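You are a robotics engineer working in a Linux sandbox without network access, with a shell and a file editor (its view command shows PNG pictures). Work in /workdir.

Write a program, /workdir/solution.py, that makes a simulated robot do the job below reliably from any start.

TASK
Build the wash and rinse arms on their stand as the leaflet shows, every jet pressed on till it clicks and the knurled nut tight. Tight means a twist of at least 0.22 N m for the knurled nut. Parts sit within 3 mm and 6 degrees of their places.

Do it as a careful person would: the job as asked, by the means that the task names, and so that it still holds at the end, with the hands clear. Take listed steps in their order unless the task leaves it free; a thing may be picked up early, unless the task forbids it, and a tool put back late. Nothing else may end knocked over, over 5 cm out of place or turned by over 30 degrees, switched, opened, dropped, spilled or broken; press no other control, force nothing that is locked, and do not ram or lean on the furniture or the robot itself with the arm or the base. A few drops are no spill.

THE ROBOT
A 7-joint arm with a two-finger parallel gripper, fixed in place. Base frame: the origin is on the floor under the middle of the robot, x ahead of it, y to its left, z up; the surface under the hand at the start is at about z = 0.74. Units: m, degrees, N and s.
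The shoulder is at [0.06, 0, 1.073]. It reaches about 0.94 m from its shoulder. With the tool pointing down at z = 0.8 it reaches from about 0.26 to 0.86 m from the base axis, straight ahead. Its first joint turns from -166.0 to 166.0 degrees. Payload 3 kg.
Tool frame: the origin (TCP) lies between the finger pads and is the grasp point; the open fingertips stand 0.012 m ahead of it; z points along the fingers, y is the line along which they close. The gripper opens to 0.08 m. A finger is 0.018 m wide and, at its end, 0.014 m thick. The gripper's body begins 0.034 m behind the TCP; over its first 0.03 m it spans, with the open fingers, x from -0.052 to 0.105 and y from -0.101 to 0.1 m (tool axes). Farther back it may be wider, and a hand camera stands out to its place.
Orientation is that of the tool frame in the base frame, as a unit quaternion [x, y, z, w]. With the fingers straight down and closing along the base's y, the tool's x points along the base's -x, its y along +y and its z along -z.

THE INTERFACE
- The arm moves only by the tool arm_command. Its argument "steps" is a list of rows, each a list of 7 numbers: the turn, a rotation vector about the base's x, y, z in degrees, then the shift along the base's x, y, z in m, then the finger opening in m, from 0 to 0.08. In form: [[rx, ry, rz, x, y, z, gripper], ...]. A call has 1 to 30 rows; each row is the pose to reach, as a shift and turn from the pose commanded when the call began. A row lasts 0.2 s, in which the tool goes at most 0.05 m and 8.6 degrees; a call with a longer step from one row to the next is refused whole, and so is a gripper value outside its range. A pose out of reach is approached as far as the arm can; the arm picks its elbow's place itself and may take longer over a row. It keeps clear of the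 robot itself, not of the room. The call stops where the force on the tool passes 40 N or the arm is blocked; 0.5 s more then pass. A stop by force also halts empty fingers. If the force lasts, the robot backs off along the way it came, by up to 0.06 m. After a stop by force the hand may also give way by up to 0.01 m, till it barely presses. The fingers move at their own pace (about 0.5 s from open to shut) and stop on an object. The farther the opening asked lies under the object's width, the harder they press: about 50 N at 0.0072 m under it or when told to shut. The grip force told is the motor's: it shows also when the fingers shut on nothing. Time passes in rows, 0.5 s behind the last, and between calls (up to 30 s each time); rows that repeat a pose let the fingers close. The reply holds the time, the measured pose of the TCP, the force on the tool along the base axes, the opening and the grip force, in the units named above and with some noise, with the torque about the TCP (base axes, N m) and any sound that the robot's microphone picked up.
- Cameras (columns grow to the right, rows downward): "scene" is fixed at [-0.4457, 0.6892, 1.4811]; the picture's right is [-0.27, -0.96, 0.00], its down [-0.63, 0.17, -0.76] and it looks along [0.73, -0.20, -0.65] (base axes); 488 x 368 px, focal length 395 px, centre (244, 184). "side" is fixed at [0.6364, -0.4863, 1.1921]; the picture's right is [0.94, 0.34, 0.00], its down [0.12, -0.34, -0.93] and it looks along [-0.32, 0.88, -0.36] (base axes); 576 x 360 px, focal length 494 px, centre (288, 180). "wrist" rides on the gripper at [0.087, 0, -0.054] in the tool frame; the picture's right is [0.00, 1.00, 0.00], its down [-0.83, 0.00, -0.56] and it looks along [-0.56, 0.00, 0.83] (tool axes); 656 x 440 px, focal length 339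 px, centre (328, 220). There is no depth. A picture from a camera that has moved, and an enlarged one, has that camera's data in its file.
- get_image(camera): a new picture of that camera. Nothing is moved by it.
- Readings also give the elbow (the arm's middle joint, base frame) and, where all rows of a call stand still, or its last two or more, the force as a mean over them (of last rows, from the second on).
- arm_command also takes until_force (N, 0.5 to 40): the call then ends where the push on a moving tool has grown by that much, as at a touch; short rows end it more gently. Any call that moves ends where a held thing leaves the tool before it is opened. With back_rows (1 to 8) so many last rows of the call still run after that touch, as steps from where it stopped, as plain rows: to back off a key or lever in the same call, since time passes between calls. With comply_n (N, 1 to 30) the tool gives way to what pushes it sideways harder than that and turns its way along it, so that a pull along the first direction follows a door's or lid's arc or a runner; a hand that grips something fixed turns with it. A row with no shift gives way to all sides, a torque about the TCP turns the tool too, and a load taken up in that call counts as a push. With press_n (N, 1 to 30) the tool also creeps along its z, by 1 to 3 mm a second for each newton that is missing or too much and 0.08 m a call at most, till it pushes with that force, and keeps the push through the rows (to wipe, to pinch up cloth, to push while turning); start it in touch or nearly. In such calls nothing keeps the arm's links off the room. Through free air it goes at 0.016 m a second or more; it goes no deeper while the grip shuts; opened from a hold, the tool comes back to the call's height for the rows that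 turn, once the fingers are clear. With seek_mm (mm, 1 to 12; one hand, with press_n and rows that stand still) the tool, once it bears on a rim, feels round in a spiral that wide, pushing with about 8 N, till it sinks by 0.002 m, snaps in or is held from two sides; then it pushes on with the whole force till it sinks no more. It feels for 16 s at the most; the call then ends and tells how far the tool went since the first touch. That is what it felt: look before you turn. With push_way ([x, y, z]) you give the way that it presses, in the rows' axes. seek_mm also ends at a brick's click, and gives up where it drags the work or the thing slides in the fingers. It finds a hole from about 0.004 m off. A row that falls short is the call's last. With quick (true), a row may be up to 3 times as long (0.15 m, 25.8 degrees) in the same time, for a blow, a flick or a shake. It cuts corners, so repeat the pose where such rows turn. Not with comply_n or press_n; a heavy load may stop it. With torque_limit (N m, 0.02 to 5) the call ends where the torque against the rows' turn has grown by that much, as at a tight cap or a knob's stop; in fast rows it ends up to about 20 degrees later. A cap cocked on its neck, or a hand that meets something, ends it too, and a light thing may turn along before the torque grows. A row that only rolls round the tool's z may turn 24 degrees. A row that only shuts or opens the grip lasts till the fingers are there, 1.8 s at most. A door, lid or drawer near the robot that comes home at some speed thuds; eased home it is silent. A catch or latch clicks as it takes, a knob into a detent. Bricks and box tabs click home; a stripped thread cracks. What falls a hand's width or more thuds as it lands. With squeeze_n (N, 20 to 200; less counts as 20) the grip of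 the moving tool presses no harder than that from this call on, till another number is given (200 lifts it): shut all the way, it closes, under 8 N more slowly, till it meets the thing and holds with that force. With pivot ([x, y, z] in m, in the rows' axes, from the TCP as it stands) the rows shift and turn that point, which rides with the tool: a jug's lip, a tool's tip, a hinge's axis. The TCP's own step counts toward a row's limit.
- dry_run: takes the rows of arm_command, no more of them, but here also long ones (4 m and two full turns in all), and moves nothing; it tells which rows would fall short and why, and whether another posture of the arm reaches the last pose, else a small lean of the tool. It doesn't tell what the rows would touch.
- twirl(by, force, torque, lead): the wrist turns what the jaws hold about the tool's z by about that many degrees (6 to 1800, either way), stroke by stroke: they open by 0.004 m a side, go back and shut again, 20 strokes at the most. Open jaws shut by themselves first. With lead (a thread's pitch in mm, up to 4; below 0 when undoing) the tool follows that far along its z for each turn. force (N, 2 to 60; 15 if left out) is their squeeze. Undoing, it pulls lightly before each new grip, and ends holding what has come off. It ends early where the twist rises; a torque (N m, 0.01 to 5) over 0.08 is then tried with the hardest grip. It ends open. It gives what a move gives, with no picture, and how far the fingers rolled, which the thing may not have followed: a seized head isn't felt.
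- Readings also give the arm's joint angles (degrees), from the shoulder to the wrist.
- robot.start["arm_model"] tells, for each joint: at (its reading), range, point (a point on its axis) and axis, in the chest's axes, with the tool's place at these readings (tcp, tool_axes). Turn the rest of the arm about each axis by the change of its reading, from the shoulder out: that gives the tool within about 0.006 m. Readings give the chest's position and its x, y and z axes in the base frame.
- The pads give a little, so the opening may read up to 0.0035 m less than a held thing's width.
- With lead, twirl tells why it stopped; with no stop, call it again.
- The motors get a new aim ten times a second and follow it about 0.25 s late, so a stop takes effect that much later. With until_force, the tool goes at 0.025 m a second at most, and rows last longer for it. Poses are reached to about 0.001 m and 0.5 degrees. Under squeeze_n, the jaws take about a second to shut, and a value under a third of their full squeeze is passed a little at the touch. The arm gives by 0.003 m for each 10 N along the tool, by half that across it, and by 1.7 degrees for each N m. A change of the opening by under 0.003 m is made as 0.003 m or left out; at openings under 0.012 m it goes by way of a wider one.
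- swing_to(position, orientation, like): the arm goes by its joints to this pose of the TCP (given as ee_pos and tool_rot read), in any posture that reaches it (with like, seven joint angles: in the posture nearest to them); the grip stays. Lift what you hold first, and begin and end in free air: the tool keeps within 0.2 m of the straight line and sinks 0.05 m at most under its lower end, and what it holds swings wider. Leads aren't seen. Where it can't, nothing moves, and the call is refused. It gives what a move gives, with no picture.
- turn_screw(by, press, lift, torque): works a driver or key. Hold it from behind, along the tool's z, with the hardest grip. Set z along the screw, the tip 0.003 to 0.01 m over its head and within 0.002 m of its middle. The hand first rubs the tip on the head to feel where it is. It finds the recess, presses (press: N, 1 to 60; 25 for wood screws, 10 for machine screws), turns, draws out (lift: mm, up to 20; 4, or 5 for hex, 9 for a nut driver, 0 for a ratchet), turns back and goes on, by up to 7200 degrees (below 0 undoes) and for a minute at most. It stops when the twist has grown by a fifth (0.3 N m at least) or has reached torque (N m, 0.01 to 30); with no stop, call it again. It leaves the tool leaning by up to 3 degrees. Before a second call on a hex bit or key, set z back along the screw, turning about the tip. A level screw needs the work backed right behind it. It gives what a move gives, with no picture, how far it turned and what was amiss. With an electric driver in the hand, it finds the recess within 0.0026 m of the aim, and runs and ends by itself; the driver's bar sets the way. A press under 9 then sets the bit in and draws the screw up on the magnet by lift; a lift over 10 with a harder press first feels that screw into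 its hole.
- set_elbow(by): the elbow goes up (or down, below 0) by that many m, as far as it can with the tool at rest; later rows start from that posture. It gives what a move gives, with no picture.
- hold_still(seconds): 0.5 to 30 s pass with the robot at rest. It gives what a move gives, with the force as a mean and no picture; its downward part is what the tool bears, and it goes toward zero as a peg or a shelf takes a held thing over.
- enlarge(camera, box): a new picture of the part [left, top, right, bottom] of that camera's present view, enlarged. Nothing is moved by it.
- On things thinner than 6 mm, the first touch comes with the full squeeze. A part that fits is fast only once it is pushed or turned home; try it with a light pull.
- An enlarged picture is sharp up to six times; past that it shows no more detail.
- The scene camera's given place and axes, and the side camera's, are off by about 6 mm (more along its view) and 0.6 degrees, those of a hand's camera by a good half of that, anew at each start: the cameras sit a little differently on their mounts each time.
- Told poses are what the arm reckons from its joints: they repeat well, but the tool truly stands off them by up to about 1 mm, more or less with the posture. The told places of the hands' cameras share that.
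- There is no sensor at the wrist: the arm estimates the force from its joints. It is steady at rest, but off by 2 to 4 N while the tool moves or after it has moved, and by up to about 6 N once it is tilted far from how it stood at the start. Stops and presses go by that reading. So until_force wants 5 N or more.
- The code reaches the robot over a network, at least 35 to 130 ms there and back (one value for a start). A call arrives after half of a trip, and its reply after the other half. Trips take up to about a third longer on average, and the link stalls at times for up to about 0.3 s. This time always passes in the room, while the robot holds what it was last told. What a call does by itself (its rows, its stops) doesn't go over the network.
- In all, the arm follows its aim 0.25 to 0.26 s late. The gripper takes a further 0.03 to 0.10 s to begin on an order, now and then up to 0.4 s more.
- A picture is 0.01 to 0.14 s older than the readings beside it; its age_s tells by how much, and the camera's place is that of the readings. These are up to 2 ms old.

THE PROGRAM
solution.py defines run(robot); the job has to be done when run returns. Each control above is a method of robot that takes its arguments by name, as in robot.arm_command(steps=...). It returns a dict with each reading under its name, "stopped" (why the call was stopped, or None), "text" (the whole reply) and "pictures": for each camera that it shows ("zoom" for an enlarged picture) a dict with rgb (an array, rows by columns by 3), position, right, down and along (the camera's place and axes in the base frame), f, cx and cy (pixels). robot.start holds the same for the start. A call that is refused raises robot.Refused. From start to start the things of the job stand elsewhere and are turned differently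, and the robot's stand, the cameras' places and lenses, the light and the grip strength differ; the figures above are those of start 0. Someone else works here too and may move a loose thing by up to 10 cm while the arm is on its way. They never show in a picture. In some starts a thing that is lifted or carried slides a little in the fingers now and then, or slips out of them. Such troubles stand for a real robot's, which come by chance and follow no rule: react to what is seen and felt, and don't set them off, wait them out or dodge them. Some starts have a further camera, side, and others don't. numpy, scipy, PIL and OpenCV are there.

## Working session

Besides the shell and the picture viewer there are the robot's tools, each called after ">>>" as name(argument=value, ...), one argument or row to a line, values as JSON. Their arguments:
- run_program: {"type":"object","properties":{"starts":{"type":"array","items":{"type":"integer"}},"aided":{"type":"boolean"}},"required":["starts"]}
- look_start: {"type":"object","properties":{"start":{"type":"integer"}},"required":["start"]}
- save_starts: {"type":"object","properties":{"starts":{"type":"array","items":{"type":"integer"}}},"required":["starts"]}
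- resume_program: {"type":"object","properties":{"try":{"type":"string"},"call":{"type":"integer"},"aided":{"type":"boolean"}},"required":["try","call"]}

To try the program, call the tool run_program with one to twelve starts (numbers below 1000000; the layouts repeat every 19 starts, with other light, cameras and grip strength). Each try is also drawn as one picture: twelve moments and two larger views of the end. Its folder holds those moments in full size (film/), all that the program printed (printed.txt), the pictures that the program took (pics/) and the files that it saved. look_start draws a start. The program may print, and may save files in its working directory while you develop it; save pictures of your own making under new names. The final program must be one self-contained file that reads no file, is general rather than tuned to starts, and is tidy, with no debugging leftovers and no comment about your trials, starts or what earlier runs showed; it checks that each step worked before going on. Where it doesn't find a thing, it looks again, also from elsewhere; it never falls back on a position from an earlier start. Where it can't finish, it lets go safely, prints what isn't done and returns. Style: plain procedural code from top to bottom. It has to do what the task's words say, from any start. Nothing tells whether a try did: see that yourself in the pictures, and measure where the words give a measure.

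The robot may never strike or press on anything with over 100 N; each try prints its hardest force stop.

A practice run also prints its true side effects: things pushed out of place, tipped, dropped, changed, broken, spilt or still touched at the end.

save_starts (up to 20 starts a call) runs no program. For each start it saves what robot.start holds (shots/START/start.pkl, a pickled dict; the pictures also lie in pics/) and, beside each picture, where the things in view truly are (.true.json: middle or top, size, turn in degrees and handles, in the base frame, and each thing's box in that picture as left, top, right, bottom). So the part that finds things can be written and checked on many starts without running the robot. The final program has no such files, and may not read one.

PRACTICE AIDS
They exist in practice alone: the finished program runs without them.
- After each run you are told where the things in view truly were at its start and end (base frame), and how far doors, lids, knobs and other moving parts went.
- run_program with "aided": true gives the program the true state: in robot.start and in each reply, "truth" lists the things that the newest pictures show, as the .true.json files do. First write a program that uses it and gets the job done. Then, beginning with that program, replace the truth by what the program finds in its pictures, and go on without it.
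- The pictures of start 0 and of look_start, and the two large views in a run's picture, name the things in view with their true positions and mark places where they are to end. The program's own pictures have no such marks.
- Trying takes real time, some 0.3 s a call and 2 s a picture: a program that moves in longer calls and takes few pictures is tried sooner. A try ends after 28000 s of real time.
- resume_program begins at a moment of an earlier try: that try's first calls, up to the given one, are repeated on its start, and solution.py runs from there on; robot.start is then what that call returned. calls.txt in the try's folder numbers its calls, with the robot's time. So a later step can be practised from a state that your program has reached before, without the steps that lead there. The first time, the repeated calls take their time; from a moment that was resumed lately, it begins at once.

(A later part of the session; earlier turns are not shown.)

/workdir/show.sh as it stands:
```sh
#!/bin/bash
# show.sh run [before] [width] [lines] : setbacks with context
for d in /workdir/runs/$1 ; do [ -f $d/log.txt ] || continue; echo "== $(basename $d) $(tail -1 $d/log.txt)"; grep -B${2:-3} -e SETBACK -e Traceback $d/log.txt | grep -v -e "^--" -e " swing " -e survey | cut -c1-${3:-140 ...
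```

>>> run_program(
  starts=[27,30,32,34,35,36,37,38,39,40,41,44],
)

```text
start 27: the program ran to its end; ended at 1539 s after 1031 calls; force stops 0; side effects: none; picture: runs/030_start27/film.png
truly, at the start (base frame, m): spray arm stand middle [0.651, 0.143, 0.792], turned -86.0 degrees; thrust washer middle [0.75, 0.38, 0.758], turned -90.0 degrees; long wash arm middle [0.625, 0.502, 0.76], turned 0.0 degrees; spacer bush middle [0.67, -0.106, 0.759], turned 45.0 degrees; short rinse arm middle [0.62, -0.196, 0.758], turned 3.0 degrees; thrust washer middle [0.739, -0.069, 0.758], turned -87.0 degrees; black wash jet middle [0.462, 0.44, 0.757], turned 22.0 degrees; black wash jet middle [0.646, 0.427, 0.757], turned 39.0 degrees; black wash jet middle [0.687, 0.316, 0.749], turned -114.0 degrees; black wash jet middle [0.466, 0.345, 0.757], turned 43.0 degrees; black wash jet middle [0.526, 0.554, 0.749], turned 76.0 degrees; black wash jet middle [0.533, 0.353, 0.757], turned 160.0 degrees; red drive jet middle [0.749, 0.555, 0.749], turned -98.0 degrees; red drive jet middle [0.723, 0.425, 0.757], turned -52.0 degrees; blue rinse jet middle [0.449, -0.008, 0.748], turned -89.0 degrees; blue rinse jet middle [0.447, -0.077, 0.756], turned 144.0 degrees
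truly, at the end (base frame, m): spray arm stand middle [0.651, 0.143, 0.792], turned -86.0 degrees; thrust washer middle [0.652, 0.143, 0.828], turned -162.0 degrees; long wash arm middle [0.652, 0.143, 0.787], turned -86.0 degrees; spacer bush middle [0.652, 0.143, 0.802], turned 11.0 degrees; short rinse arm middle [0.65, 0.143, 0.823], turned 4.0 degrees; thrust washer middle [0.651, 0.143, 0.772], turned -116.0 degrees; black wash jet middle [0.646, 0.223, 0.801], turned -144.0 degrees; black wash jet middle [0.648, 0.19, 0.801], turned -120.0 degrees; black wash jet middle [0.655, 0.097, 0.801], turned 66.0 degrees; black wash jet middle [0.66, 0.031, 0.801], turned 37.0 degrees; black wash jet middle [0.644, 0.256, 0.801], turned -77.0 degrees; black wash jet middle [0.657, 0.064, 0.801], turned 167.0 degrees; red drive jet middle [0.641, 0.291, 0.801], turned 106.0 degrees; red drive jet middle [0.662, -0.004, 0.801], turned -47.0 degrees; blue rinse jet middle [0.705, 0.147, 0.835], turned 107.0 degrees; blue rinse jet middle [0.755, 0.151, 0.835], turned -120.0 degrees
Step 12: the part left the fingers
Step 18: the part left the fingers
All parts are on, and the nut is tight.

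start 30: the program ran to its end; ended at 1339 s after 876 calls; force stops 0; side effects: none; picture: runs/030_start30/film.png
truly, at the start (base frame, m): spray arm stand middle [0.427, 0.51, 0.792], turned -44.0 degrees; thrust washer middle [0.368, 0.764, 0.758], turned -45.0 degrees; long wash arm middle [0.205, 0.758, 0.76], turned 49.0 degrees; spacer bush middle [0.778, 0.441, 0.751], turned 139.0 degrees; short rinse arm middle [0.661, 0.167, 0.757], turned 61.0 degrees; thrust washer middle [0.693, 0.438, 0.758], turned -45.0 degrees; black wash jet middle [0.173, 0.641, 0.757], turned -97.0 degrees; black wash jet middle [0.203, 0.545, 0.757], turned -109.0 degrees; black wash jet middle [0.148, 0.549, 0.749], turned -96.0 degrees; black wash jet middle [0.26, 0.612, 0.757], turned 77.0 degrees; black wash jet middle [0.288, 0.635, 0.757], turned 23.0 degrees; black wash jet middle [0.223, 0.673, 0.757], turned 88.0 degrees; red drive jet middle [0.168, 0.846, 0.749], turned 57.0 degrees; red drive jet middle [0.39, 0.804, 0.757], turned -166.0 degrees; blue rinse jet middle [0.557, 0.192, 0.756], turned 53.0 degrees; blue rinse jet middle [0.481, 0.235, 0.756], turned 80.0 degrees
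truly, at the end (base frame, m): spray arm stand middle [0.427, 0.51, 0.792], turned -44.0 degrees; thrust washer middle [0.428, 0.51, 0.772], turned -92.0 degrees; long wash arm middle [0.427, 0.51, 0.787], turned -44.0 degrees; spacer bush middle [0.427, 0.51, 0.802], turned 141.0 degrees; short rinse arm middle [0.427, 0.51, 0.823], turned 46.0 degrees; thrust washer middle [0.427, 0.51, 0.828], turned -82.0 degrees; black wash jet middle [0.346, 0.588, 0.801], turned 95.0 degrees; black wash jet middle [0.509, 0.431, 0.801], turned -102.0 degrees; black wash jet middle [0.37, 0.565, 0.801], turned 20.0 degrees; black wash jet middle [0.485, 0.454, 0.801], turned 72.0 degrees; black wash jet middle [0.461, 0.477, 0.801], turned 155.0 degrees; black wash jet middle [0.394, 0.543, 0.801], turned -57.0 degrees; red drive jet middle [0.321, 0.613, 0.801], turned -52.0 degrees; red drive jet middle [0.534, 0.407, 0.801], turned -109.0 degrees; blue rinse jet middle [0.353, 0.434, 0.835], turned 94.0 degrees; blue rinse jet middle [0.465, 0.549, 0.835], turned 139.0 degrees
All parts are on, and the nut is tight.

start 32: the program ran to its end; ended at 1343 s after 852 calls; force stops 0; side effects: none; picture: runs/030_start32/film.png
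truly, at the start (base frame, m): spray arm stand middle [0.354, 0.406, 0.792], turned -40.0 degrees; thrust washer middle [0.297, 0.693, 0.758], turned -45.0 degrees; long wash arm middle [0.122, 0.691, 0.76], turned 45.0 degrees; spacer bush middle [0.577, 0.463, 0.751], turned 141.0 degrees; short rinse arm middle [0.576, 0.115, 0.758], turned 16.0 degrees; thrust washer middle [0.622, 0.368, 0.758], turned -45.0 degrees; black wash jet middle [0.108, 0.556, 0.757], turned 28.0 degrees; black wash jet middle [0.191, 0.539, 0.757], turned 172.0 degrees; black wash jet middle [0.185, 0.66, 0.757], turned -142.0 degrees; black wash jet middle [0.105, 0.602, 0.757], turned -37.0 degrees; black wash jet middle [0.264, 0.614, 0.757], turned 142.0 degrees; black wash jet middle [0.104, 0.49, 0.757], turned -104.0 degrees; red drive jet middle [0.079, 0.794, 0.749], turned -40.0 degrees; red drive jet middle [0.237, 0.726, 0.757], turned 70.0 degrees; blue rinse jet middle [0.488, 0.227, 0.756], turned 145.0 degrees; blue rinse jet middle [0.528, 0.314, 0.756], turned 78.0 degrees
truly, at the end (base frame, m): spray arm stand middle [0.354, 0.406, 0.792], turned -40.0 degrees; thrust washer middle [0.353, 0.406, 0.828], turned -124.0 degrees; long wash arm middle [0.353, 0.406, 0.787], turned -40.0 degrees; spacer bush middle [0.354, 0.406, 0.802], turned 93.0 degrees; short rinse arm middle [0.353, 0.406, 0.823], turned 50.0 degrees; thrust washer middle [0.354, 0.406, 0.772], turned -79.0 degrees; black wash jet middle [0.44, 0.334, 0.801], turned 21.0 degrees; black wash jet middle [0.389, 0.376, 0.801], turned 179.0 degrees; black wash jet middle [0.292, 0.457, 0.801], turned 61.0 degrees; black wash jet middle [0.266, 0.478, 0.801], turned 157.0 degrees; black wash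 jet middle [0.415, 0.355, 0.801], turned 158.0 degrees; black wash jet middle [0.317, 0.436, 0.801], turned 80.0 degrees; red drive jet middle [0.239, 0.501, 0.801], turned 157.0 degrees; red drive jet middle [0.467, 0.312, 0.801], turned 64.0 degrees; blue rinse jet middle [0.42, 0.486, 0.835], turned -73.0 degrees; blue rinse jet middle [0.286, 0.325, 0.835], turned 34.0 degrees
Step 5: the black jet has been moved
All parts are on, and the nut is tight.

start 34: the program ran to its end; ended at 1402 s after 893 calls; force stops 0; side effects: none; picture: runs/030_start34/film.png
truly, at the start (base frame, m): spray arm stand middle [0.426, 0.535, 0.792], turned -46.0 degrees; thrust washer middle [0.332, 0.799, 0.758], turned -45.0 degrees; long wash arm middle [0.158, 0.797, 0.76], turned 45.0 degrees; spacer bush middle [0.736, 0.498, 0.751], turned 86.0 degrees; short rinse arm middle [0.582, 0.288, 0.758], turned 48.0 degrees; thrust washer middle [0.658, 0.474, 0.758], turned -45.0 degrees; black wash jet middle [0.268, 0.691, 0.757], turned 153.0 degrees; black wash jet middle [0.205, 0.701, 0.757], turned -136.0 degrees; black wash jet middle [0.245, 0.638, 0.749], turned -78.0 degrees; black wash jet middle [0.169, 0.565, 0.749], turned 151.0 degrees; black wash jet middle [0.215, 0.75, 0.757], turned -58.0 degrees; black wash jet middle [0.148, 0.7, 0.757], turned -169.0 degrees; red drive jet middle [0.269, 0.819, 0.757], turned 137.0 degrees; red drive jet middle [0.276, 0.742, 0.757], turned -45.0 degrees; blue rinse jet middle [0.771, 0.274, 0.748], turned -137.0 degrees; blue rinse jet middle [0.438, 0.296, 0.756], turned -43.0 degrees
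truly, at the end (base frame, m): spray arm stand middle [0.426, 0.535, 0.792], turned -46.0 degrees; thrust washer middle [0.425, 0.535, 0.828], turned -73.0 degrees; long wash arm middle [0.426, 0.535, 0.787], turned -46.0 degrees; spacer bush middle [0.425, 0.535, 0.802], turned 68.0 degrees; short rinse arm middle [0.425, 0.534, 0.823], turned 45.0 degrees; thrust washer middle [0.426, 0.535, 0.772], turned -82.0 degrees; black wash jet middle [0.482, 0.477, 0.801], turned 151.0 degrees; black wash jet middle [0.348, 0.616, 0.801], turned 59.0 degrees; black wash jet middle [0.459, 0.501, 0.801], turned -71.0 degrees; black wash jet middle [0.505, 0.453, 0.801], turned 145.0 degrees; black wash jet middle [0.371, 0.592, 0.801], turned 143.0 degrees; black wash jet middle [0.394, 0.568, 0.801], turned 20.0 degrees; red drive jet middle [0.323, 0.641, 0.801], turned 45.0 degrees; red drive jet middle [0.529, 0.428, 0.801], turned -43.0 degrees; blue rinse jet middle [0.351, 0.46, 0.835], turned 119.0 degrees; blue rinse jet middle [0.5, 0.608, 0.835], turned 111.0 degrees
Step 6: the black jet has been moved
All parts are on, and the nut is tight.

start 35: the program ran to its end; ended at 1611 s after 1043 calls; force stops 0; side effects: none; picture: runs/030_start35/film.png
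truly, at the start (base frame, m): spray arm stand middle [0.469, 0.38, 0.792], turned -41.0 degrees; thrust washer middle [0.403, 0.658, 0.758], turned -45.0 degrees; long wash arm middle [0.228, 0.656, 0.76], turned 45.0 degrees; spacer bush middle [0.702, 0.225, 0.759], turned -157.0 degrees; short rinse arm middle [0.725, 0.154, 0.758], turned 45.0 degrees; thrust washer middle [0.727, 0.328, 0.758], turned -45.0 degrees; black wash jet middle [0.264, 0.566, 0.757], turned 75.0 degrees; black wash jet middle [0.25, 0.43, 0.749], turned -36.0 degrees; black wash jet middle [0.182, 0.526, 0.757], turned 6.0 degrees; black wash jet middle [0.375, 0.535, 0.749], turned 94.0 degrees; black wash jet middle [0.271, 0.622, 0.757], turned 129.0 degrees; black wash jet middle [0.343, 0.524, 0.749], turned 49.0 degrees; red drive jet middle [0.452, 0.721, 0.749], turned -73.0 degrees; red drive jet middle [0.38, 0.74, 0.757], turned -36.0 degrees; blue rinse jet middle [0.86, 0.171, 0.748], turned 98.0 degrees; blue rinse jet middle [0.528, 0.126, 0.756], turned 37.0 degrees
truly, at the end (base frame, m): spray arm stand middle [0.469, 0.38, 0.792], turned -41.0 degrees; thrust washer middle [0.469, 0.38, 0.828], turned -133.0 degrees; long wash arm middle [0.47, 0.38, 0.787], turned -41.0 degrees; spacer bush middle [0.469, 0.38, 0.802], turned 176.0 degrees; short rinse arm middle [0.468, 0.38, 0.823], turned 50.0 degrees; thrust washer middle [0.469, 0.38, 0.772], turned -85.0 degrees; black wash jet middle [0.434, 0.411, 0.801], turned -92.0 degrees; black wash jet middle [0.555, 0.306, 0.801], turned -35.0 degrees; black wash jet middle [0.384, 0.454, 0.801], turned -149.0 degrees; black wash jet middle [0.505, 0.349, 0.801], turned 31.0 degrees; black wash jet middle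 [0.409, 0.432, 0.801], turned -24.0 degrees; black wash jet middle [0.53, 0.328, 0.801], turned 49.0 degrees; red drive jet middle [0.582, 0.283, 0.801], turned -85.0 degrees; red drive jet middle [0.358, 0.477, 0.801], turned 179.0 degrees; blue rinse jet middle [0.4, 0.3, 0.835], turned 112.0 degrees; blue rinse jet middle [0.536, 0.46, 0.835], turned 164.0 degrees
Step 12: the short arm has been moved
Step 18: the part left the fingers
All parts are on, and the nut is tight.

start 36: the program ran to its end; ended at 1388 s after 902 calls; force stops 0; side effects: none; picture: runs/030_start36/film.png
truly, at the start (base frame, m): spray arm stand middle [0.416, 0.402, 0.792], turned -48.0 degrees; thrust washer middle [0.332, 0.658, 0.758], turned -45.0 degrees; long wash arm middle [0.158, 0.656, 0.76], turned 45.0 degrees; spacer bush middle [0.727, 0.279, 0.759], turned 45.0 degrees; short rinse arm middle [0.623, 0.116, 0.758], turned 49.0 degrees; thrust washer middle [0.647, 0.336, 0.758], turned -44.0 degrees; black wash jet middle [0.208, 0.592, 0.757], turned 33.0 degrees; black wash jet middle [0.218, 0.449, 0.749], turned -88.0 degrees; black wash jet middle [0.035, 0.603, 0.749], turned -60.0 degrees; black wash jet middle [0.219, 0.536, 0.757], turned 65.0 degrees; black wash jet middle [0.175, 0.445, 0.757], turned -22.0 degrees; black wash jet middle [0.25, 0.493, 0.749], turned 47.0 degrees; red drive jet middle [0.369, 0.74, 0.749], turned 126.0 degrees; red drive jet middle [0.257, 0.685, 0.757], turned 74.0 degrees; blue rinse jet middle [0.618, 0.198, 0.756], turned -123.0 degrees; blue rinse jet middle [0.505, 0.198, 0.756], turned 51.0 degrees
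truly, at the end (base frame, m): spray arm stand middle [0.415, 0.402, 0.792], turned -48.0 degrees; thrust washer middle [0.416, 0.402, 0.828], turned -127.0 degrees; long wash arm middle [0.415, 0.402, 0.787], turned -47.0 degrees; spacer bush middle [0.415, 0.402, 0.802], turned 17.0 degrees; short rinse arm middle [0.415, 0.401, 0.823], turned 42.0 degrees; thrust washer middle [0.415, 0.402, 0.772], turned -88.0 degrees; black wash jet middle [0.383, 0.437, 0.801], turned -134.0 degrees; black wash jet middle [0.447, 0.368, 0.801], turned -167.0 degrees; black wash jet middle [0.339, 0.485, 0.801], turned 148.0 degrees; black wash jet middle [0.469, 0.343, 0.801], turned 61.0 degrees; black wash jet middle [0.492, 0.319, 0.801], turned -23.0 degrees; black wash jet middle [0.361, 0.461, 0.801], turned -123.0 degrees; red drive jet middle [0.315, 0.511, 0.801], turned -29.0 degrees; red drive jet middle [0.515, 0.293, 0.801], turned 65.0 degrees; blue rinse jet middle [0.374, 0.364, 0.835], turned -175.0 degrees; blue rinse jet middle [0.456, 0.438, 0.835], turned -110.0 degrees
All parts are on, and the nut is tight.

start 37: the program ran to its end; ended at 1386 s after 886 calls; force stops 0; side effects: none; picture: runs/030_start37/film.png
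truly, at the start (base frame, m): spray arm stand middle [0.5, 0.347, 0.792], turned -53.0 degrees; thrust washer middle [0.403, 0.587, 0.758], turned -45.0 degrees; long wash arm middle [0.228, 0.585, 0.76], turned 45.0 degrees; spacer bush middle [0.812, 0.265, 0.751], turned -158.0 degrees; short rinse arm middle [0.767, 0.052, 0.758], turned -117.0 degrees; thrust washer middle [0.733, 0.246, 0.758], turned -48.0 degrees; black wash jet middle [0.132, 0.559, 0.749], turned -66.0 degrees; black wash jet middle [0.165, 0.614, 0.749], turned -13.0 degrees; black wash jet middle [0.358, 0.488, 0.757], turned -36.0 degrees; black wash jet middle [0.28, 0.458, 0.757], turned -42.0 degrees; black wash jet middle [0.426, 0.509, 0.749], turned 168.0 degrees; black wash jet middle [0.163, 0.439, 0.757], turned -20.0 degrees; red drive jet middle [0.216, 0.704, 0.749], turned 8.0 degrees; red drive jet middle [0.361, 0.65, 0.757], turned -173.0 degrees; blue rinse jet middle [0.609, 0.085, 0.756], turned -9.0 degrees; blue rinse jet middle [0.571, -0.014, 0.756], turned -45.0 degrees
truly, at the end (base frame, m): spray arm stand middle [0.499, 0.347, 0.792], turned -53.0 degrees; thrust washer middle [0.499, 0.347, 0.828], turned -115.0 degrees; long wash arm middle [0.499, 0.348, 0.787], turned 127.0 degrees; spacer bush middle [0.499, 0.347, 0.802], turned 160.0 degrees; short rinse arm middle [0.499, 0.347, 0.823], turned -142.0 degrees; thrust washer middle [0.5, 0.347, 0.772], turned -80.0 degrees; black wash jet middle [0.45, 0.411, 0.801], turned 122.0 degrees; black wash jet middle [0.43, 0.438, 0.801], turned -37.0 degrees; black wash jet middle [0.527, 0.31, 0.801], turned -26.0 degrees; black wash jet middle [0.547, 0.284, 0.801], turned -41.0 degrees; black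 wash jet middle [0.567, 0.258, 0.801], turned -89.0 degrees; black wash jet middle [0.47, 0.385, 0.801], turned 171.0 degrees; red drive jet middle [0.409, 0.465, 0.801], turned -161.0 degrees; red drive jet middle [0.589, 0.23, 0.801], turned -163.0 degrees; blue rinse jet middle [0.455, 0.313, 0.835], turned -85.0 degrees; blue rinse jet middle [0.416, 0.283, 0.835], turned 55.0 degrees
All parts are on, and the nut is tight.

start 38: the program ran to its end; ended at 1464 s after 945 calls; force stops 0; side effects: none; picture: runs/030_start38/film.png
truly, at the start (base frame, m): spray arm stand middle [0.333, 0.476, 0.792], turned -48.0 degrees; thrust washer middle [0.261, 0.728, 0.758], turned -45.0 degrees; long wash arm middle [0.066, 0.726, 0.76], turned -133.0 degrees; spacer bush middle [0.518, 0.387, 0.759], turned -73.0 degrees; short rinse arm middle [0.685, 0.263, 0.758], turned -160.0 degrees; thrust washer middle [0.587, 0.403, 0.758], turned -45.0 degrees; black wash jet middle [0.054, 0.628, 0.757], turned -33.0 degrees; black wash jet middle [0.049, 0.537, 0.757], turned 19.0 degrees; black wash jet middle [-0.011, 0.569, 0.749], turned -14.0 degrees; black wash jet middle [0.112, 0.57, 0.757], turned 57.0 degrees; black wash jet middle [0.175, 0.548, 0.749], turned -75.0 degrees; black wash jet middle [0.219, 0.611, 0.749], turned 45.0 degrees; red drive jet middle [0.223, 0.776, 0.757], turned -160.0 degrees; red drive jet middle [0.152, 0.715, 0.757], turned 7.0 degrees; blue rinse jet middle [0.469, 0.33, 0.756], turned 45.0 degrees; blue rinse jet middle [0.48, 0.367, 0.748], turned 22.0 degrees
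truly, at the end (base frame, m): spray arm stand middle [0.333, 0.476, 0.792], turned -48.0 degrees; thrust washer middle [0.333, 0.476, 0.772], turned -117.0 degrees; long wash arm middle [0.332, 0.476, 0.787], turned 132.0 degrees; spacer bush middle [0.332, 0.476, 0.802], turned -80.0 degrees; short rinse arm middle [0.333, 0.475, 0.823], turned -138.0 degrees; thrust washer middle [0.333, 0.475, 0.828], turned -81.0 degrees; black wash jet middle [0.279, 0.535, 0.801], turned 162.0 degrees; black wash jet middle [0.301, 0.511, 0.801], turned -146.0 degrees; black wash jet middle [0.257, 0.56, 0.801], turned 108.0 degrees; black wash jet middle [0.408, 0.392, 0.801], turned 43.0 degrees; black wash jet middle [0.364, 0.441, 0.801], turned 125.0 degrees; black wash jet middle [0.386, 0.417, 0.801], turned 107.0 degrees; red drive jet middle [0.233, 0.586, 0.801], turned 45.0 degrees; red drive jet middle [0.432, 0.366, 0.801], turned -12.0 degrees; blue rinse jet middle [0.41, 0.545, 0.835], turned -110.0 degrees; blue rinse jet middle [0.373, 0.512, 0.835], turned -94.0 degrees
All parts are on, and the nut is tight.

start 39: the program ran to its end; ended at 1468 s after 948 calls; force stops 0; side effects: none; picture: runs/030_start39/film.png
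truly, at the start (base frame, m): spray arm stand middle [0.478, 0.327, 0.792], turned -36.0 degrees; thrust washer middle [0.403, 0.587, 0.758], turned -45.0 degrees; long wash arm middle [0.228, 0.585, 0.76], turned 45.0 degrees; spacer bush middle [0.684, 0.241, 0.759], turned 129.0 degrees; short rinse arm middle [0.726, 0.087, 0.758], turned 45.0 degrees; thrust washer middle [0.728, 0.262, 0.758], turned -45.0 degrees; black wash jet middle [0.141, 0.592, 0.749], turned -159.0 degrees; black wash jet middle [0.274, 0.492, 0.757], turned 104.0 degrees; black wash jet middle [0.267, 0.349, 0.749], turned 122.0 degrees; black wash jet middle [0.162, 0.412, 0.757], turned -145.0 degrees; black wash jet middle [0.219, 0.484, 0.757], turned -31.0 degrees; black wash jet middle [0.353, 0.466, 0.749], turned -133.0 degrees; red drive jet middle [0.231, 0.685, 0.749], turned -73.0 degrees; red drive jet middle [0.377, 0.648, 0.757], turned 156.0 degrees; blue rinse jet middle [0.819, 0.11, 0.748], turned -43.0 degrees; blue rinse jet middle [0.771, 0.06, 0.748], turned -134.0 degrees
truly, at the end (base frame, m): spray arm stand middle [0.478, 0.327, 0.792], turned -36.0 degrees; thrust washer middle [0.478, 0.326, 0.828], turned -128.0 degrees; long wash arm middle [0.478, 0.327, 0.787], turned -36.0 degrees; spacer bush middle [0.478, 0.327, 0.802], turned 101.0 degrees; short rinse arm middle [0.478, 0.326, 0.823], turned 53.0 degrees; thrust washer middle [0.478, 0.327, 0.772], turned -85.0 degrees; black wash jet middle [0.386, 0.393, 0.801], turned 65.0 degrees; black wash jet middle [0.569, 0.261, 0.801], turned 121.0 degrees; black wash jet middle [0.543, 0.28, 0.801], turned -180.0 degrees; black wash jet middle [0.413, 0.374, 0.801], turned 48.0 degrees; black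 wash jet middle [0.44, 0.355, 0.801], turned 168.0 degrees; black wash jet middle [0.516, 0.3, 0.801], turned -124.0 degrees; red drive jet middle [0.358, 0.414, 0.801], turned 132.0 degrees; red drive jet middle [0.598, 0.24, 0.801], turned -158.0 degrees; blue rinse jet middle [0.415, 0.242, 0.835], turned 108.0 degrees; blue rinse jet middle [0.445, 0.282, 0.835], turned 51.0 degrees
Step 13: the blue jet has been moved
All parts are on, and the nut is tight.

start 40: the program ran to its end; ended at 1308 s after 865 calls; force stops 0; side effects: none; picture: runs/030_start40/film.png
truly, at the start (base frame, m): spray arm stand middle [0.348, 0.416, 0.792], turned -41.0 degrees; thrust washer middle [0.262, 0.658, 0.758], turned -45.0 degrees; long wash arm middle [0.087, 0.656, 0.76], turned 45.0 degrees; spacer bush middle [0.562, 0.25, 0.759], turned 146.0 degrees; short rinse arm middle [0.58, 0.162, 0.758], turned 47.0 degrees; thrust washer middle [0.576, 0.337, 0.758], turned -43.0 degrees; black wash jet middle [0.125, 0.541, 0.757], turned 55.0 degrees; black wash jet middle [0.083, 0.584, 0.757], turned -29.0 degrees; black wash jet middle [0.189, 0.511, 0.749], turned 41.0 degrees; black wash jet middle [-0.01, 0.659, 0.749], turned 171.0 degrees; black wash jet middle [0.007, 0.48, 0.749], turned 69.0 degrees; black wash jet middle [0.154, 0.625, 0.757], turned -162.0 degrees; red drive jet middle [0.3, 0.755, 0.749], turned -161.0 degrees; red drive jet middle [0.217, 0.711, 0.757], turned 65.0 degrees; blue rinse jet middle [0.579, 0.055, 0.748], turned 60.0 degrees; blue rinse jet middle [0.385, 0.177, 0.756], turned 42.0 degrees
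truly, at the end (base frame, m): spray arm stand middle [0.348, 0.416, 0.792], turned -41.0 degrees; thrust washer middle [0.347, 0.416, 0.828], turned -124.0 degrees; long wash arm middle [0.348, 0.416, 0.787], turned 139.0 degrees; spacer bush middle [0.348, 0.417, 0.802], turned 110.0 degrees; short rinse arm middle [0.347, 0.415, 0.823], turned 49.0 degrees; thrust washer middle [0.348, 0.416, 0.772], turned -71.0 degrees; black wash jet middle [0.383, 0.385, 0.801], turned 67.0 degrees; black wash jet middle [0.313, 0.447, 0.801], turned 167.0 degrees; black wash jet middle [0.408, 0.363, 0.801], turned 50.0 degrees; black wash jet middle [0.263, 0.49, 0.801], turned 9.0 degrees; black wash jet middle [0.288, 0.468, 0.801], turned -161.0 degrees; black wash jet middle [0.433, 0.341, 0.801], turned -163.0 degrees; red drive jet middle [0.237, 0.513, 0.801], turned 62.0 degrees; red drive jet middle [0.459, 0.318, 0.801], turned 70.0 degrees; blue rinse jet middle [0.278, 0.336, 0.835], turned 118.0 degrees; blue rinse jet middle [0.383, 0.457, 0.835], turned 175.0 degrees
All parts are on, and the nut is tight.

start 41: the program ran to its end; ended at 1370 s after 899 calls; force stops 0; side effects: none; picture: runs/030_start41/film.png
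truly, at the start (base frame, m): spray arm stand middle [0.413, 0.404, 0.792], turned -45.0 degrees; thrust washer middle [0.332, 0.658, 0.758], turned -45.0 degrees; long wash arm middle [0.158, 0.656, 0.76], turned 45.0 degrees; spacer bush middle [0.705, 0.294, 0.759], turned -28.0 degrees; short rinse arm middle [0.655, 0.158, 0.758], turned 45.0 degrees; thrust washer middle [0.658, 0.332, 0.758], turned -45.0 degrees; black wash jet middle [0.165, 0.534, 0.757], turned -52.0 degrees; black wash jet middle [0.245, 0.606, 0.757], turned 143.0 degrees; black wash jet middle [0.294, 0.576, 0.757], turned 33.0 degrees; black wash jet middle [0.189, 0.431, 0.749], turned 47.0 degrees; black wash jet middle [0.19, 0.497, 0.757], turned 23.0 degrees; black wash jet middle [0.192, 0.558, 0.757], turned 118.0 degrees; red drive jet middle [0.299, 0.725, 0.757], turned 127.0 degrees; red drive jet middle [0.351, 0.756, 0.749], turned -7.0 degrees; blue rinse jet middle [0.704, 0.13, 0.748], turned -120.0 degrees; blue rinse jet middle [0.484, 0.105, 0.756], turned -18.0 degrees
truly, at the end (base frame, m): spray arm stand middle [0.413, 0.404, 0.792], turned -45.0 degrees; thrust washer middle [0.413, 0.404, 0.828], turned -121.0 degrees; long wash arm middle [0.412, 0.405, 0.787], turned -45.0 degrees; spacer bush middle [0.413, 0.405, 0.802], turned -72.0 degrees; short rinse arm middle [0.412, 0.404, 0.823], turned 45.0 degrees; thrust washer middle [0.413, 0.404, 0.772], turned -87.0 degrees; black wash jet middle [0.332, 0.484, 0.801], turned 149.0 degrees; black wash jet middle [0.379, 0.438, 0.801], turned -22.0 degrees; black wash jet middle [0.446, 0.372, 0.801], turned 27.0 degrees; black wash jet middle [0.493, 0.325, 0.801], turned -153.0 degrees; black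 wash jet middle [0.469, 0.349, 0.801], turned 15.0 degrees; black wash jet middle [0.355, 0.461, 0.801], turned -76.0 degrees; red drive jet middle [0.518, 0.301, 0.801], turned 126.0 degrees; red drive jet middle [0.307, 0.509, 0.801], turned 118.0 degrees; blue rinse jet middle [0.338, 0.329, 0.835], turned -104.0 degrees; blue rinse jet middle [0.374, 0.365, 0.835], turned -35.0 degrees
Step 4: the black jet has been moved
All parts are on, and the nut is tight.

start 44: the program ran to its end; ended at 1422 s after 914 calls; force stops 0; side effects: none; picture: runs/030_start44/film.png
truly, at the start (base frame, m): spray arm stand middle [0.605, 0.152, 0.792], turned -92.0 degrees; thrust washer middle [0.75, 0.38, 0.758], turned -90.0 degrees; long wash arm middle [0.625, 0.502, 0.76], turned 0.0 degrees; spacer bush middle [0.685, -0.059, 0.759], turned -66.0 degrees; short rinse arm middle [0.609, -0.194, 0.758], turned -4.0 degrees; thrust washer middle [0.742, -0.081, 0.758], turned -94.0 degrees; black wash jet middle [0.714, 0.317, 0.749], turned -179.0 degrees; black wash jet middle [0.605, 0.345, 0.757], turned -151.0 degrees; black wash jet middle [0.428, 0.354, 0.749], turned 113.0 degrees; black wash jet middle [0.619, 0.552, 0.749], turned 135.0 degrees; black wash jet middle [0.53, 0.376, 0.757], turned 73.0 degrees; black wash jet middle [0.506, 0.33, 0.749], turned 106.0 degrees; red drive jet middle [0.682, 0.609, 0.749], turned -6.0 degrees; red drive jet middle [0.84, 0.377, 0.749], turned -5.0 degrees; blue rinse jet middle [0.581, -0.019, 0.749], turned 119.0 degrees; blue rinse jet middle [0.575, -0.123, 0.756], turned -76.0 degrees
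truly, at the end (base frame, m): spray arm stand middle [0.605, 0.152, 0.792], turned -92.0 degrees; thrust washer middle [0.604, 0.152, 0.828], turned -164.0 degrees; long wash arm middle [0.605, 0.152, 0.787], turned -92.0 degrees; spacer bush middle [0.604, 0.152, 0.802], turned -83.0 degrees; short rinse arm middle [0.604, 0.152, 0.823], turned -2.0 degrees; thrust washer middle [0.605, 0.152, 0.772], turned -132.0 degrees; black wash jet middle [0.602, 0.073, 0.801], turned 140.0 degrees; black wash jet middle [0.603, 0.106, 0.801], turned 165.0 degrees; black wash jet middle [0.607, 0.232, 0.801], turned -65.0 degrees; black wash jet middle [0.608, 0.265, 0.801], turned -10.0 degrees; black wash jet middle [0.606, 0.199, 0.801], turned -79.0 degrees; black wash jet middle [0.601, 0.04, 0.801], turned 100.0 degrees; red drive jet middle [0.609, 0.3, 0.801], turned 147.0 degrees; red drive jet middle [0.6, 0.005, 0.801], turned 77.0 degrees; blue rinse jet middle [0.499, 0.155, 0.835], turned 67.0 degrees; blue rinse jet middle [0.709, 0.149, 0.835], turned 21.0 degrees
All parts are on, and the nut is tight.
```

```bash
cd /workdir; ls runs | tail -3; wc -l src/* solution.py | tail -3; ./show.sh '030_start*' 2 150 8; cat runs/030*/log.txt | awk '/STEP/{k=$5} /threaded at/{gsub(/[\[\]]/," "); print k, ($5+0), ($6+0)}' | sed 's/-0 /0 /; s/-0$/0/' | sort | uniq -c; grep -h " nipple" runs/030*/log.txt | awk '{print $4}' | sort -n | head -8 | tr '\n' ' '; echo; grep -h " press " runs/030*/log.txt | awk '{split($NF,a,"/"); print a[1]}' | sort -n | tail -5 | tr '\n' ' '; echo; grep -h "twirl" runs/030*/log.txt | cut -c1-170 | head -30
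```

```text
030_start40
030_start41
030_start44
    46 src/y_main.py
  1761 solution.py
  3430 total
== 030_start27 1031  1538 END cpu 117
552   745  picked sc 0.70 [-0.1  0.6 -0.  -0.   0.3  0.3] w 21.4
553   745    < arm_command  row 3: the held thing left the tool z132.0 [1.6, -0.8, 2.3] 
553   746 SETBACK the part left the fingers
918  1242  grasp cost 4 [-131.7   -1.5   -0. ] [0.  0.  6.4] open 50 True  17 cpu 0.2
926  1250    < arm_command  row 5: the held thing left the tool z51.3 [0.2, -0.7, 0.3] 
926  1251 SETBACK the part left the fingers
== 030_start30 876  1339 END cpu 92
== 030_start32 852  1343 END cpu 101
237   346  grasp cost 4 [-32.    0.2   0.1] [-0.  -0.   4.4] open 34 True  4 cpu 0.3
244   358 SETBACK the black jet has been moved
== 030_start34 893  1402 END cpu 99
259   375  match black jet 2 False 0.82+0.23 [-273.3  -43.1   17.9] lean 0 
259   375  grasp cost 3 [-39.    0.1   0. ] [ 0.  -0.   4.4] open 34 True  5 cpu 0.3
263   379 SETBACK the black jet has been moved
== 030_start35 1043  1611 END cpu 131
559   793  match short arm 2 False 0.54+0.54 [342.7  -3.9  13.7] lean 0 
559   793  grasp cost 6 [-134.9   -0.1    0. ] [35.3  0.   7.5] open 39 True  11 cpu 0.1
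563   798 SETBACK the short arm has been moved
892  1246  picked sc 0.60 [-0.1 -0.1  0.  -0.   0.  -0. ] w 33.1
893  1246    < arm_command  row 4: the held thing left the tool z137.9 [-0.4, 0.2, 0.0] 
893  1248 SETBACK the part left the fingers
== 030_start36 902  1388 END cpu 99
== 030_start37 886  1386 END cpu 90
== 030_start38 945  1464 END cpu 116
== 030_start39 948  1468 END cpu 99
578   804  match blue jet 2 False 0.88+0.56 [ 176.  -126.3   15.4] lean 90 
578   804  grasp cost 134 [-105.9   39.8    0. ] [-4.2 -0.   7.8] open 32 False  12 cpu 0.5
582   809 SETBACK the blue jet has been moved
== 030_start40 865  1308 END cpu 94
== 030_start41 899  1370 END cpu 98
169   235  match black jet 2 False 0.79+0.47 [-176.3 -140.5    8.9] lean 91 
169   235  grasp cost 122 [-43.1 -30.6  -0. ] [2.9 0.  6.4] open 34 False  3 cpu 0.4
173   241 SETBACK the black jet has been moved
== 030_start44 914  1422 END cpu 112
      1 black -1.1 0
     71 black 0 0
     45 blue 0 0
      3 blue 1.1 0
     11 bush 0 0
      1 bush 1.1 0
     12 long 0 0
     12 nut 0 0
     24 red 0 0
     12 short 0 0
     23 washer 0 0
      1 washer 1.1 0
0.49 0.50 0.51 0.52 0.52 0.53 0.53 0.54 
29 30 30 30 32 
1016  1503    < twirl  the twist at the wrist rose to the torque asked for z105.1 [-0.3, -0.6, -0.1] 108.0
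861  1303    < twirl  the twist at the wrist rose to the torque asked for z105.3 [0.2, 0.7, -0.4] 108.0
837  1295    < twirl  the twist at the wrist rose to the torque asked for z105.8 [-1.3, -0.1, -0.6] 183.0
878  1365    < twirl  the twist at the wrist rose to the torque asked for z105.3 [0.2, 0.3, -0.5] 108.0
1028  1577    < twirl  the twist at the wrist rose to the torque asked for z104.8 [0.2, -1.0, 0.5] 83.0
887  1354    < twirl  the twist at the wrist rose to the torque asked for z105.3 [-0.8, 0.7, 1.2] 82.0
871  1320    < twirl  the twist at the wrist rose to the torque asked for z105.3 [1.4, -1.7, -0.1] 207.0
930  1398    < twirl  the twist at the wrist rose to the torque asked for z106.6 [-0.2, 3.3, -0.6] 354.0
933  1430    < twirl  the twist at the wrist rose to the torque asked for z105.9 [-0.7, -1.7, 0.4] 124.0
850  1261    < twirl  the twist at the wrist rose to the torque asked for z104.8 [0.1, 0.2, -1.9] 189.0
884  1336    < twirl  the twist at the wrist rose to the torque asked for z106.3 [2.8, 1.0, 0.6] 82.0
899  1367    < twirl  the twist at the wrist rose to the torque asked for z106.2 [-0.3, 0.6, 0.0] 173.0
```

View /workdir/runs/030_start27/film.png

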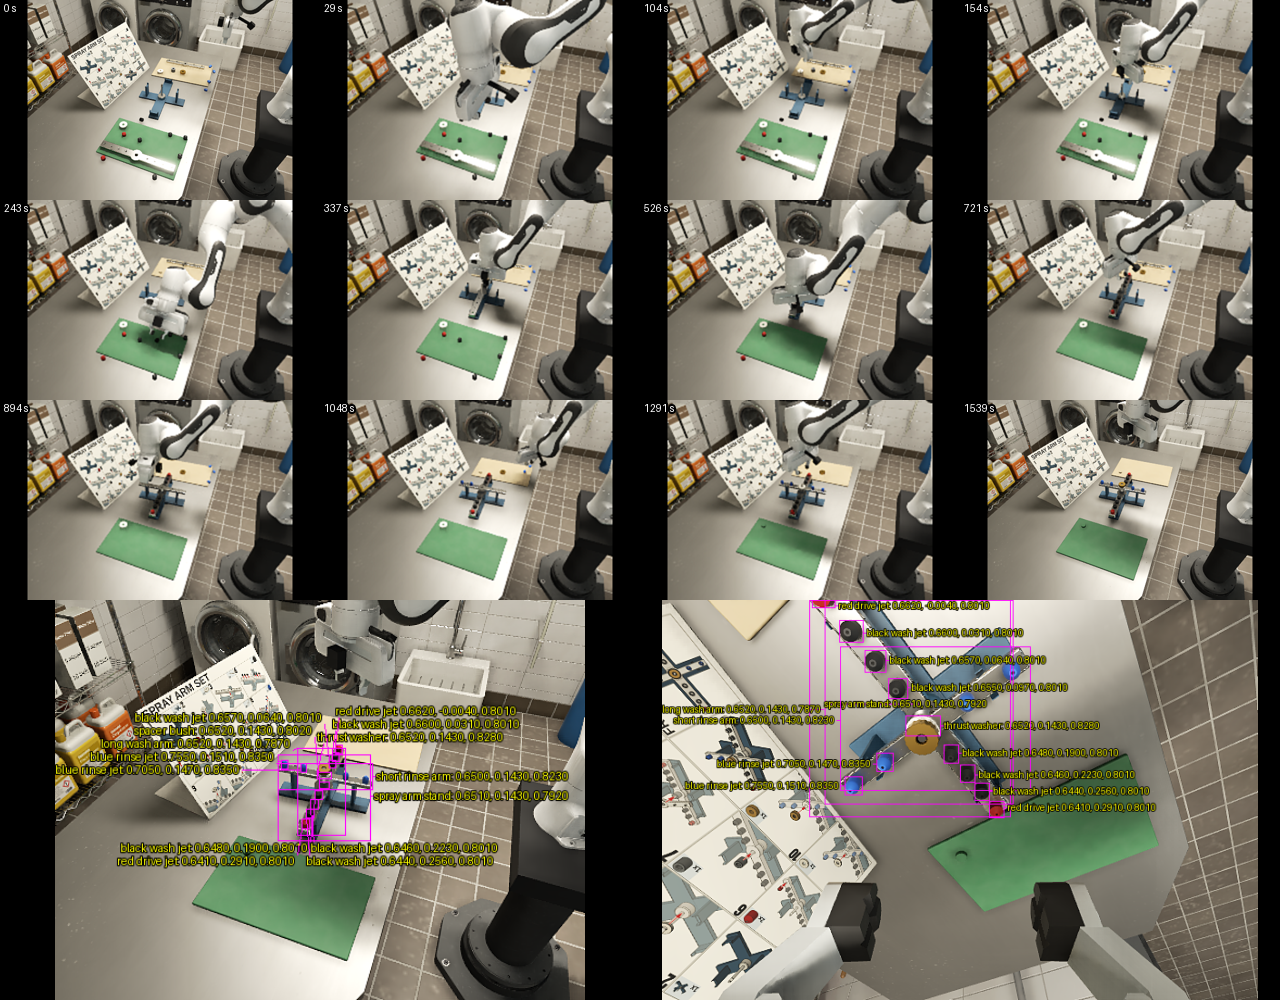

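```bash
cd /workdir; for s in 27 38 44; do awk '/STEP 18/{n=NR} {L[NR]=$0} END{for(i=n;i<=NR;i++) print L[i]}' runs/030_start$s/log.txt | cut -c1-150 | grep -v -e swing -e match -e grasp -e picked; done; for f in runs/030*/log.txt; do awk '/STEP 18/{f=1} f&&/seated 0/{gsub(/[\[\]]/," "); printf "%s ", $7} END{print ""}' $f; done; grep -h -e "twirl" runs/030_start27/calls.txt; for f in runs/030*/log.txt; do grep -c snap $f; done | tr '\n' ' '; grep -h -o "< [a-z_]* [a-z]* " runs/030*/log.txt | sort | uniq -c
```

```text
951  1286 STEP 18 nut [ 0.  0. 99.]
960  1299  seated None d061
978  1324  grip 0.58/0.58 [-0.3  0.  -0.   0.2  0.6 -0. ] d062
980  1324  seat True 0.55 0.79 [ 0.2  0.  -0.4  0.   0.   0. ] d063
982  1328  threaded at [0. 0.] yaw [-166.    -0.8   -0.2]
982  1328  release z114.8 [-0.1, -0.6, 1.1] [ 21.  28.  -7. 115.   6.  37.  -4.]
990  1336  seated 0.48 [-0.1 -0.2  8.3  1.  -0.5 -0.1] d064
1001  1417  seated 0.53 [ 0.  -0.2  4.4  0.8 -0.1  0. ] d065
1012  1497  seated 0.54 [ 0.1 -0.3  0.4  0.8 -0.3 -0. ] d066
1016  1503    < twirl  the twist at the wrist rose to the torque asked for z105.1 [-0.3, -0.6, -0.1] 108.0
1023  1528  seated 0.56 [-0.1 -0.3 -0.   0.5 -0.8  0. ] d067
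1029  1535  seated 0.56 [ 0.1 -0.3 -0.2  0.5 -0.5 -0. ] d068
1031  1538 END cpu 117
870  1182 STEP 18 nut [ 0.  0. 99.]
892  1217  grip 0.53/0.53 [ 0.3  0.1  0.1 -0.   0.2 -0. ] d061
894  1217  seat True 0.48 0.68 [-0.   0.5 -0.7  0.   0.  -0.2] d062
896  1219    < arm_command  row 3: touch z116.0 [-0.5, 2.5, -2.0] 
896  1221  threaded at [ 0. -0.] yaw [-117.8    9.7   -0.1]
896  1221  release z116.0 [-0.5, 2.5, -2.0] [ 60.  23.   0. 120.  -0.  47.  -2.]
904  1229  seated 0.54 [-0.6  0.4  8.8  0.2 -0.5 -0.1] d063
915  1310  seated 0.53 [-0.7  0.5  4.7  0.5  0.1  0. ] d064
926  1392  seated 0.55 [-0.6  0.8  0.3 -0.1 -0.6  0. ] d065
930  1398    < twirl  the twist at the wrist rose to the torque asked for z106.6 [-0.2, 3.3, -0.6] 354.0
937  1454  seated 0.53 [-0.5  0.7  0.2 -0.5 -0.7 -0. ] d066
943  1461  seated 0.59 [-0.6  0.4  0.4  0.1 -0.2  0. ] d067
945  1464 END cpu 116
844  1163 STEP 18 nut [ 0.  0. 99.]
861  1186  grip 0.60/0.61 [-0.5  0.1  0.  -0.   0.8  0. ] d060
863  1186  seat True 0.49 0.78 [-0.6 -0.5 -0.5 -0.   0.   0. ] d061
865  1189  threaded at [-0. -0.] yaw [-166.7   -0.8    0.1]
865  1189  release z115.9 [-0.9, 0.3, 0.9] [-18.  26.  33. 124. -24.  36.  19.]
873  1198  seated 0.51 [-0.2 -0.   8.5  1.  -0.7 -0. ] d062
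884  1280  seated 0.53 [-0.1  0.2  3.9  0.7 -0.6 -0. ] d063
895  1360  seated 0.57 [-0.3 -0.3  0.4  0.6 -0.7  0.1] d064
899  1367    < twirl  the twist at the wrist rose to the torque asked for z106.2 [-0.3, 0.6, 0.0] 173.0
906  1412  seated 0.55 [-0.3 -0.2 -0.2  1.  -0.8  0. ] d065
912  1419  seated 0.57 [-0.2 -0.2 -0.2  1.  -0.6 -0. ] d066
914  1422 END cpu 112
8.3 4.4 0.4 -0. -0.2 
8.8 4.1 0.1 -0.1 0.1 
8.6 4.6 0.6 0.3 -0.3 
8.6 4.2 -0.3 -0.8 -0.8 
8.9 4.8 0.7 0. 0.4 
9. 4.9 0.2 0.2 -0.1 
9.2 4.6 0.4 0.1 0.1 
8.8 4.7 0.3 0.2 0.4 
9.2 4.8 0.9 0.4 0.6 
8.8 4.5 0.6 -0.3 -0.1 
9.1 5.1 1.1 0.7 -0. 
8.5 3.9 0.4 -0.2 -0.2 
994 1408.5 s twirl
1005 1488.0 s twirl
1016 1520.5 s twirl
12 12 12 12 12 12 12 12 12 12 12 12     125 < arm_command  
    144 < arm_command snap 
     12 < twirl  
```

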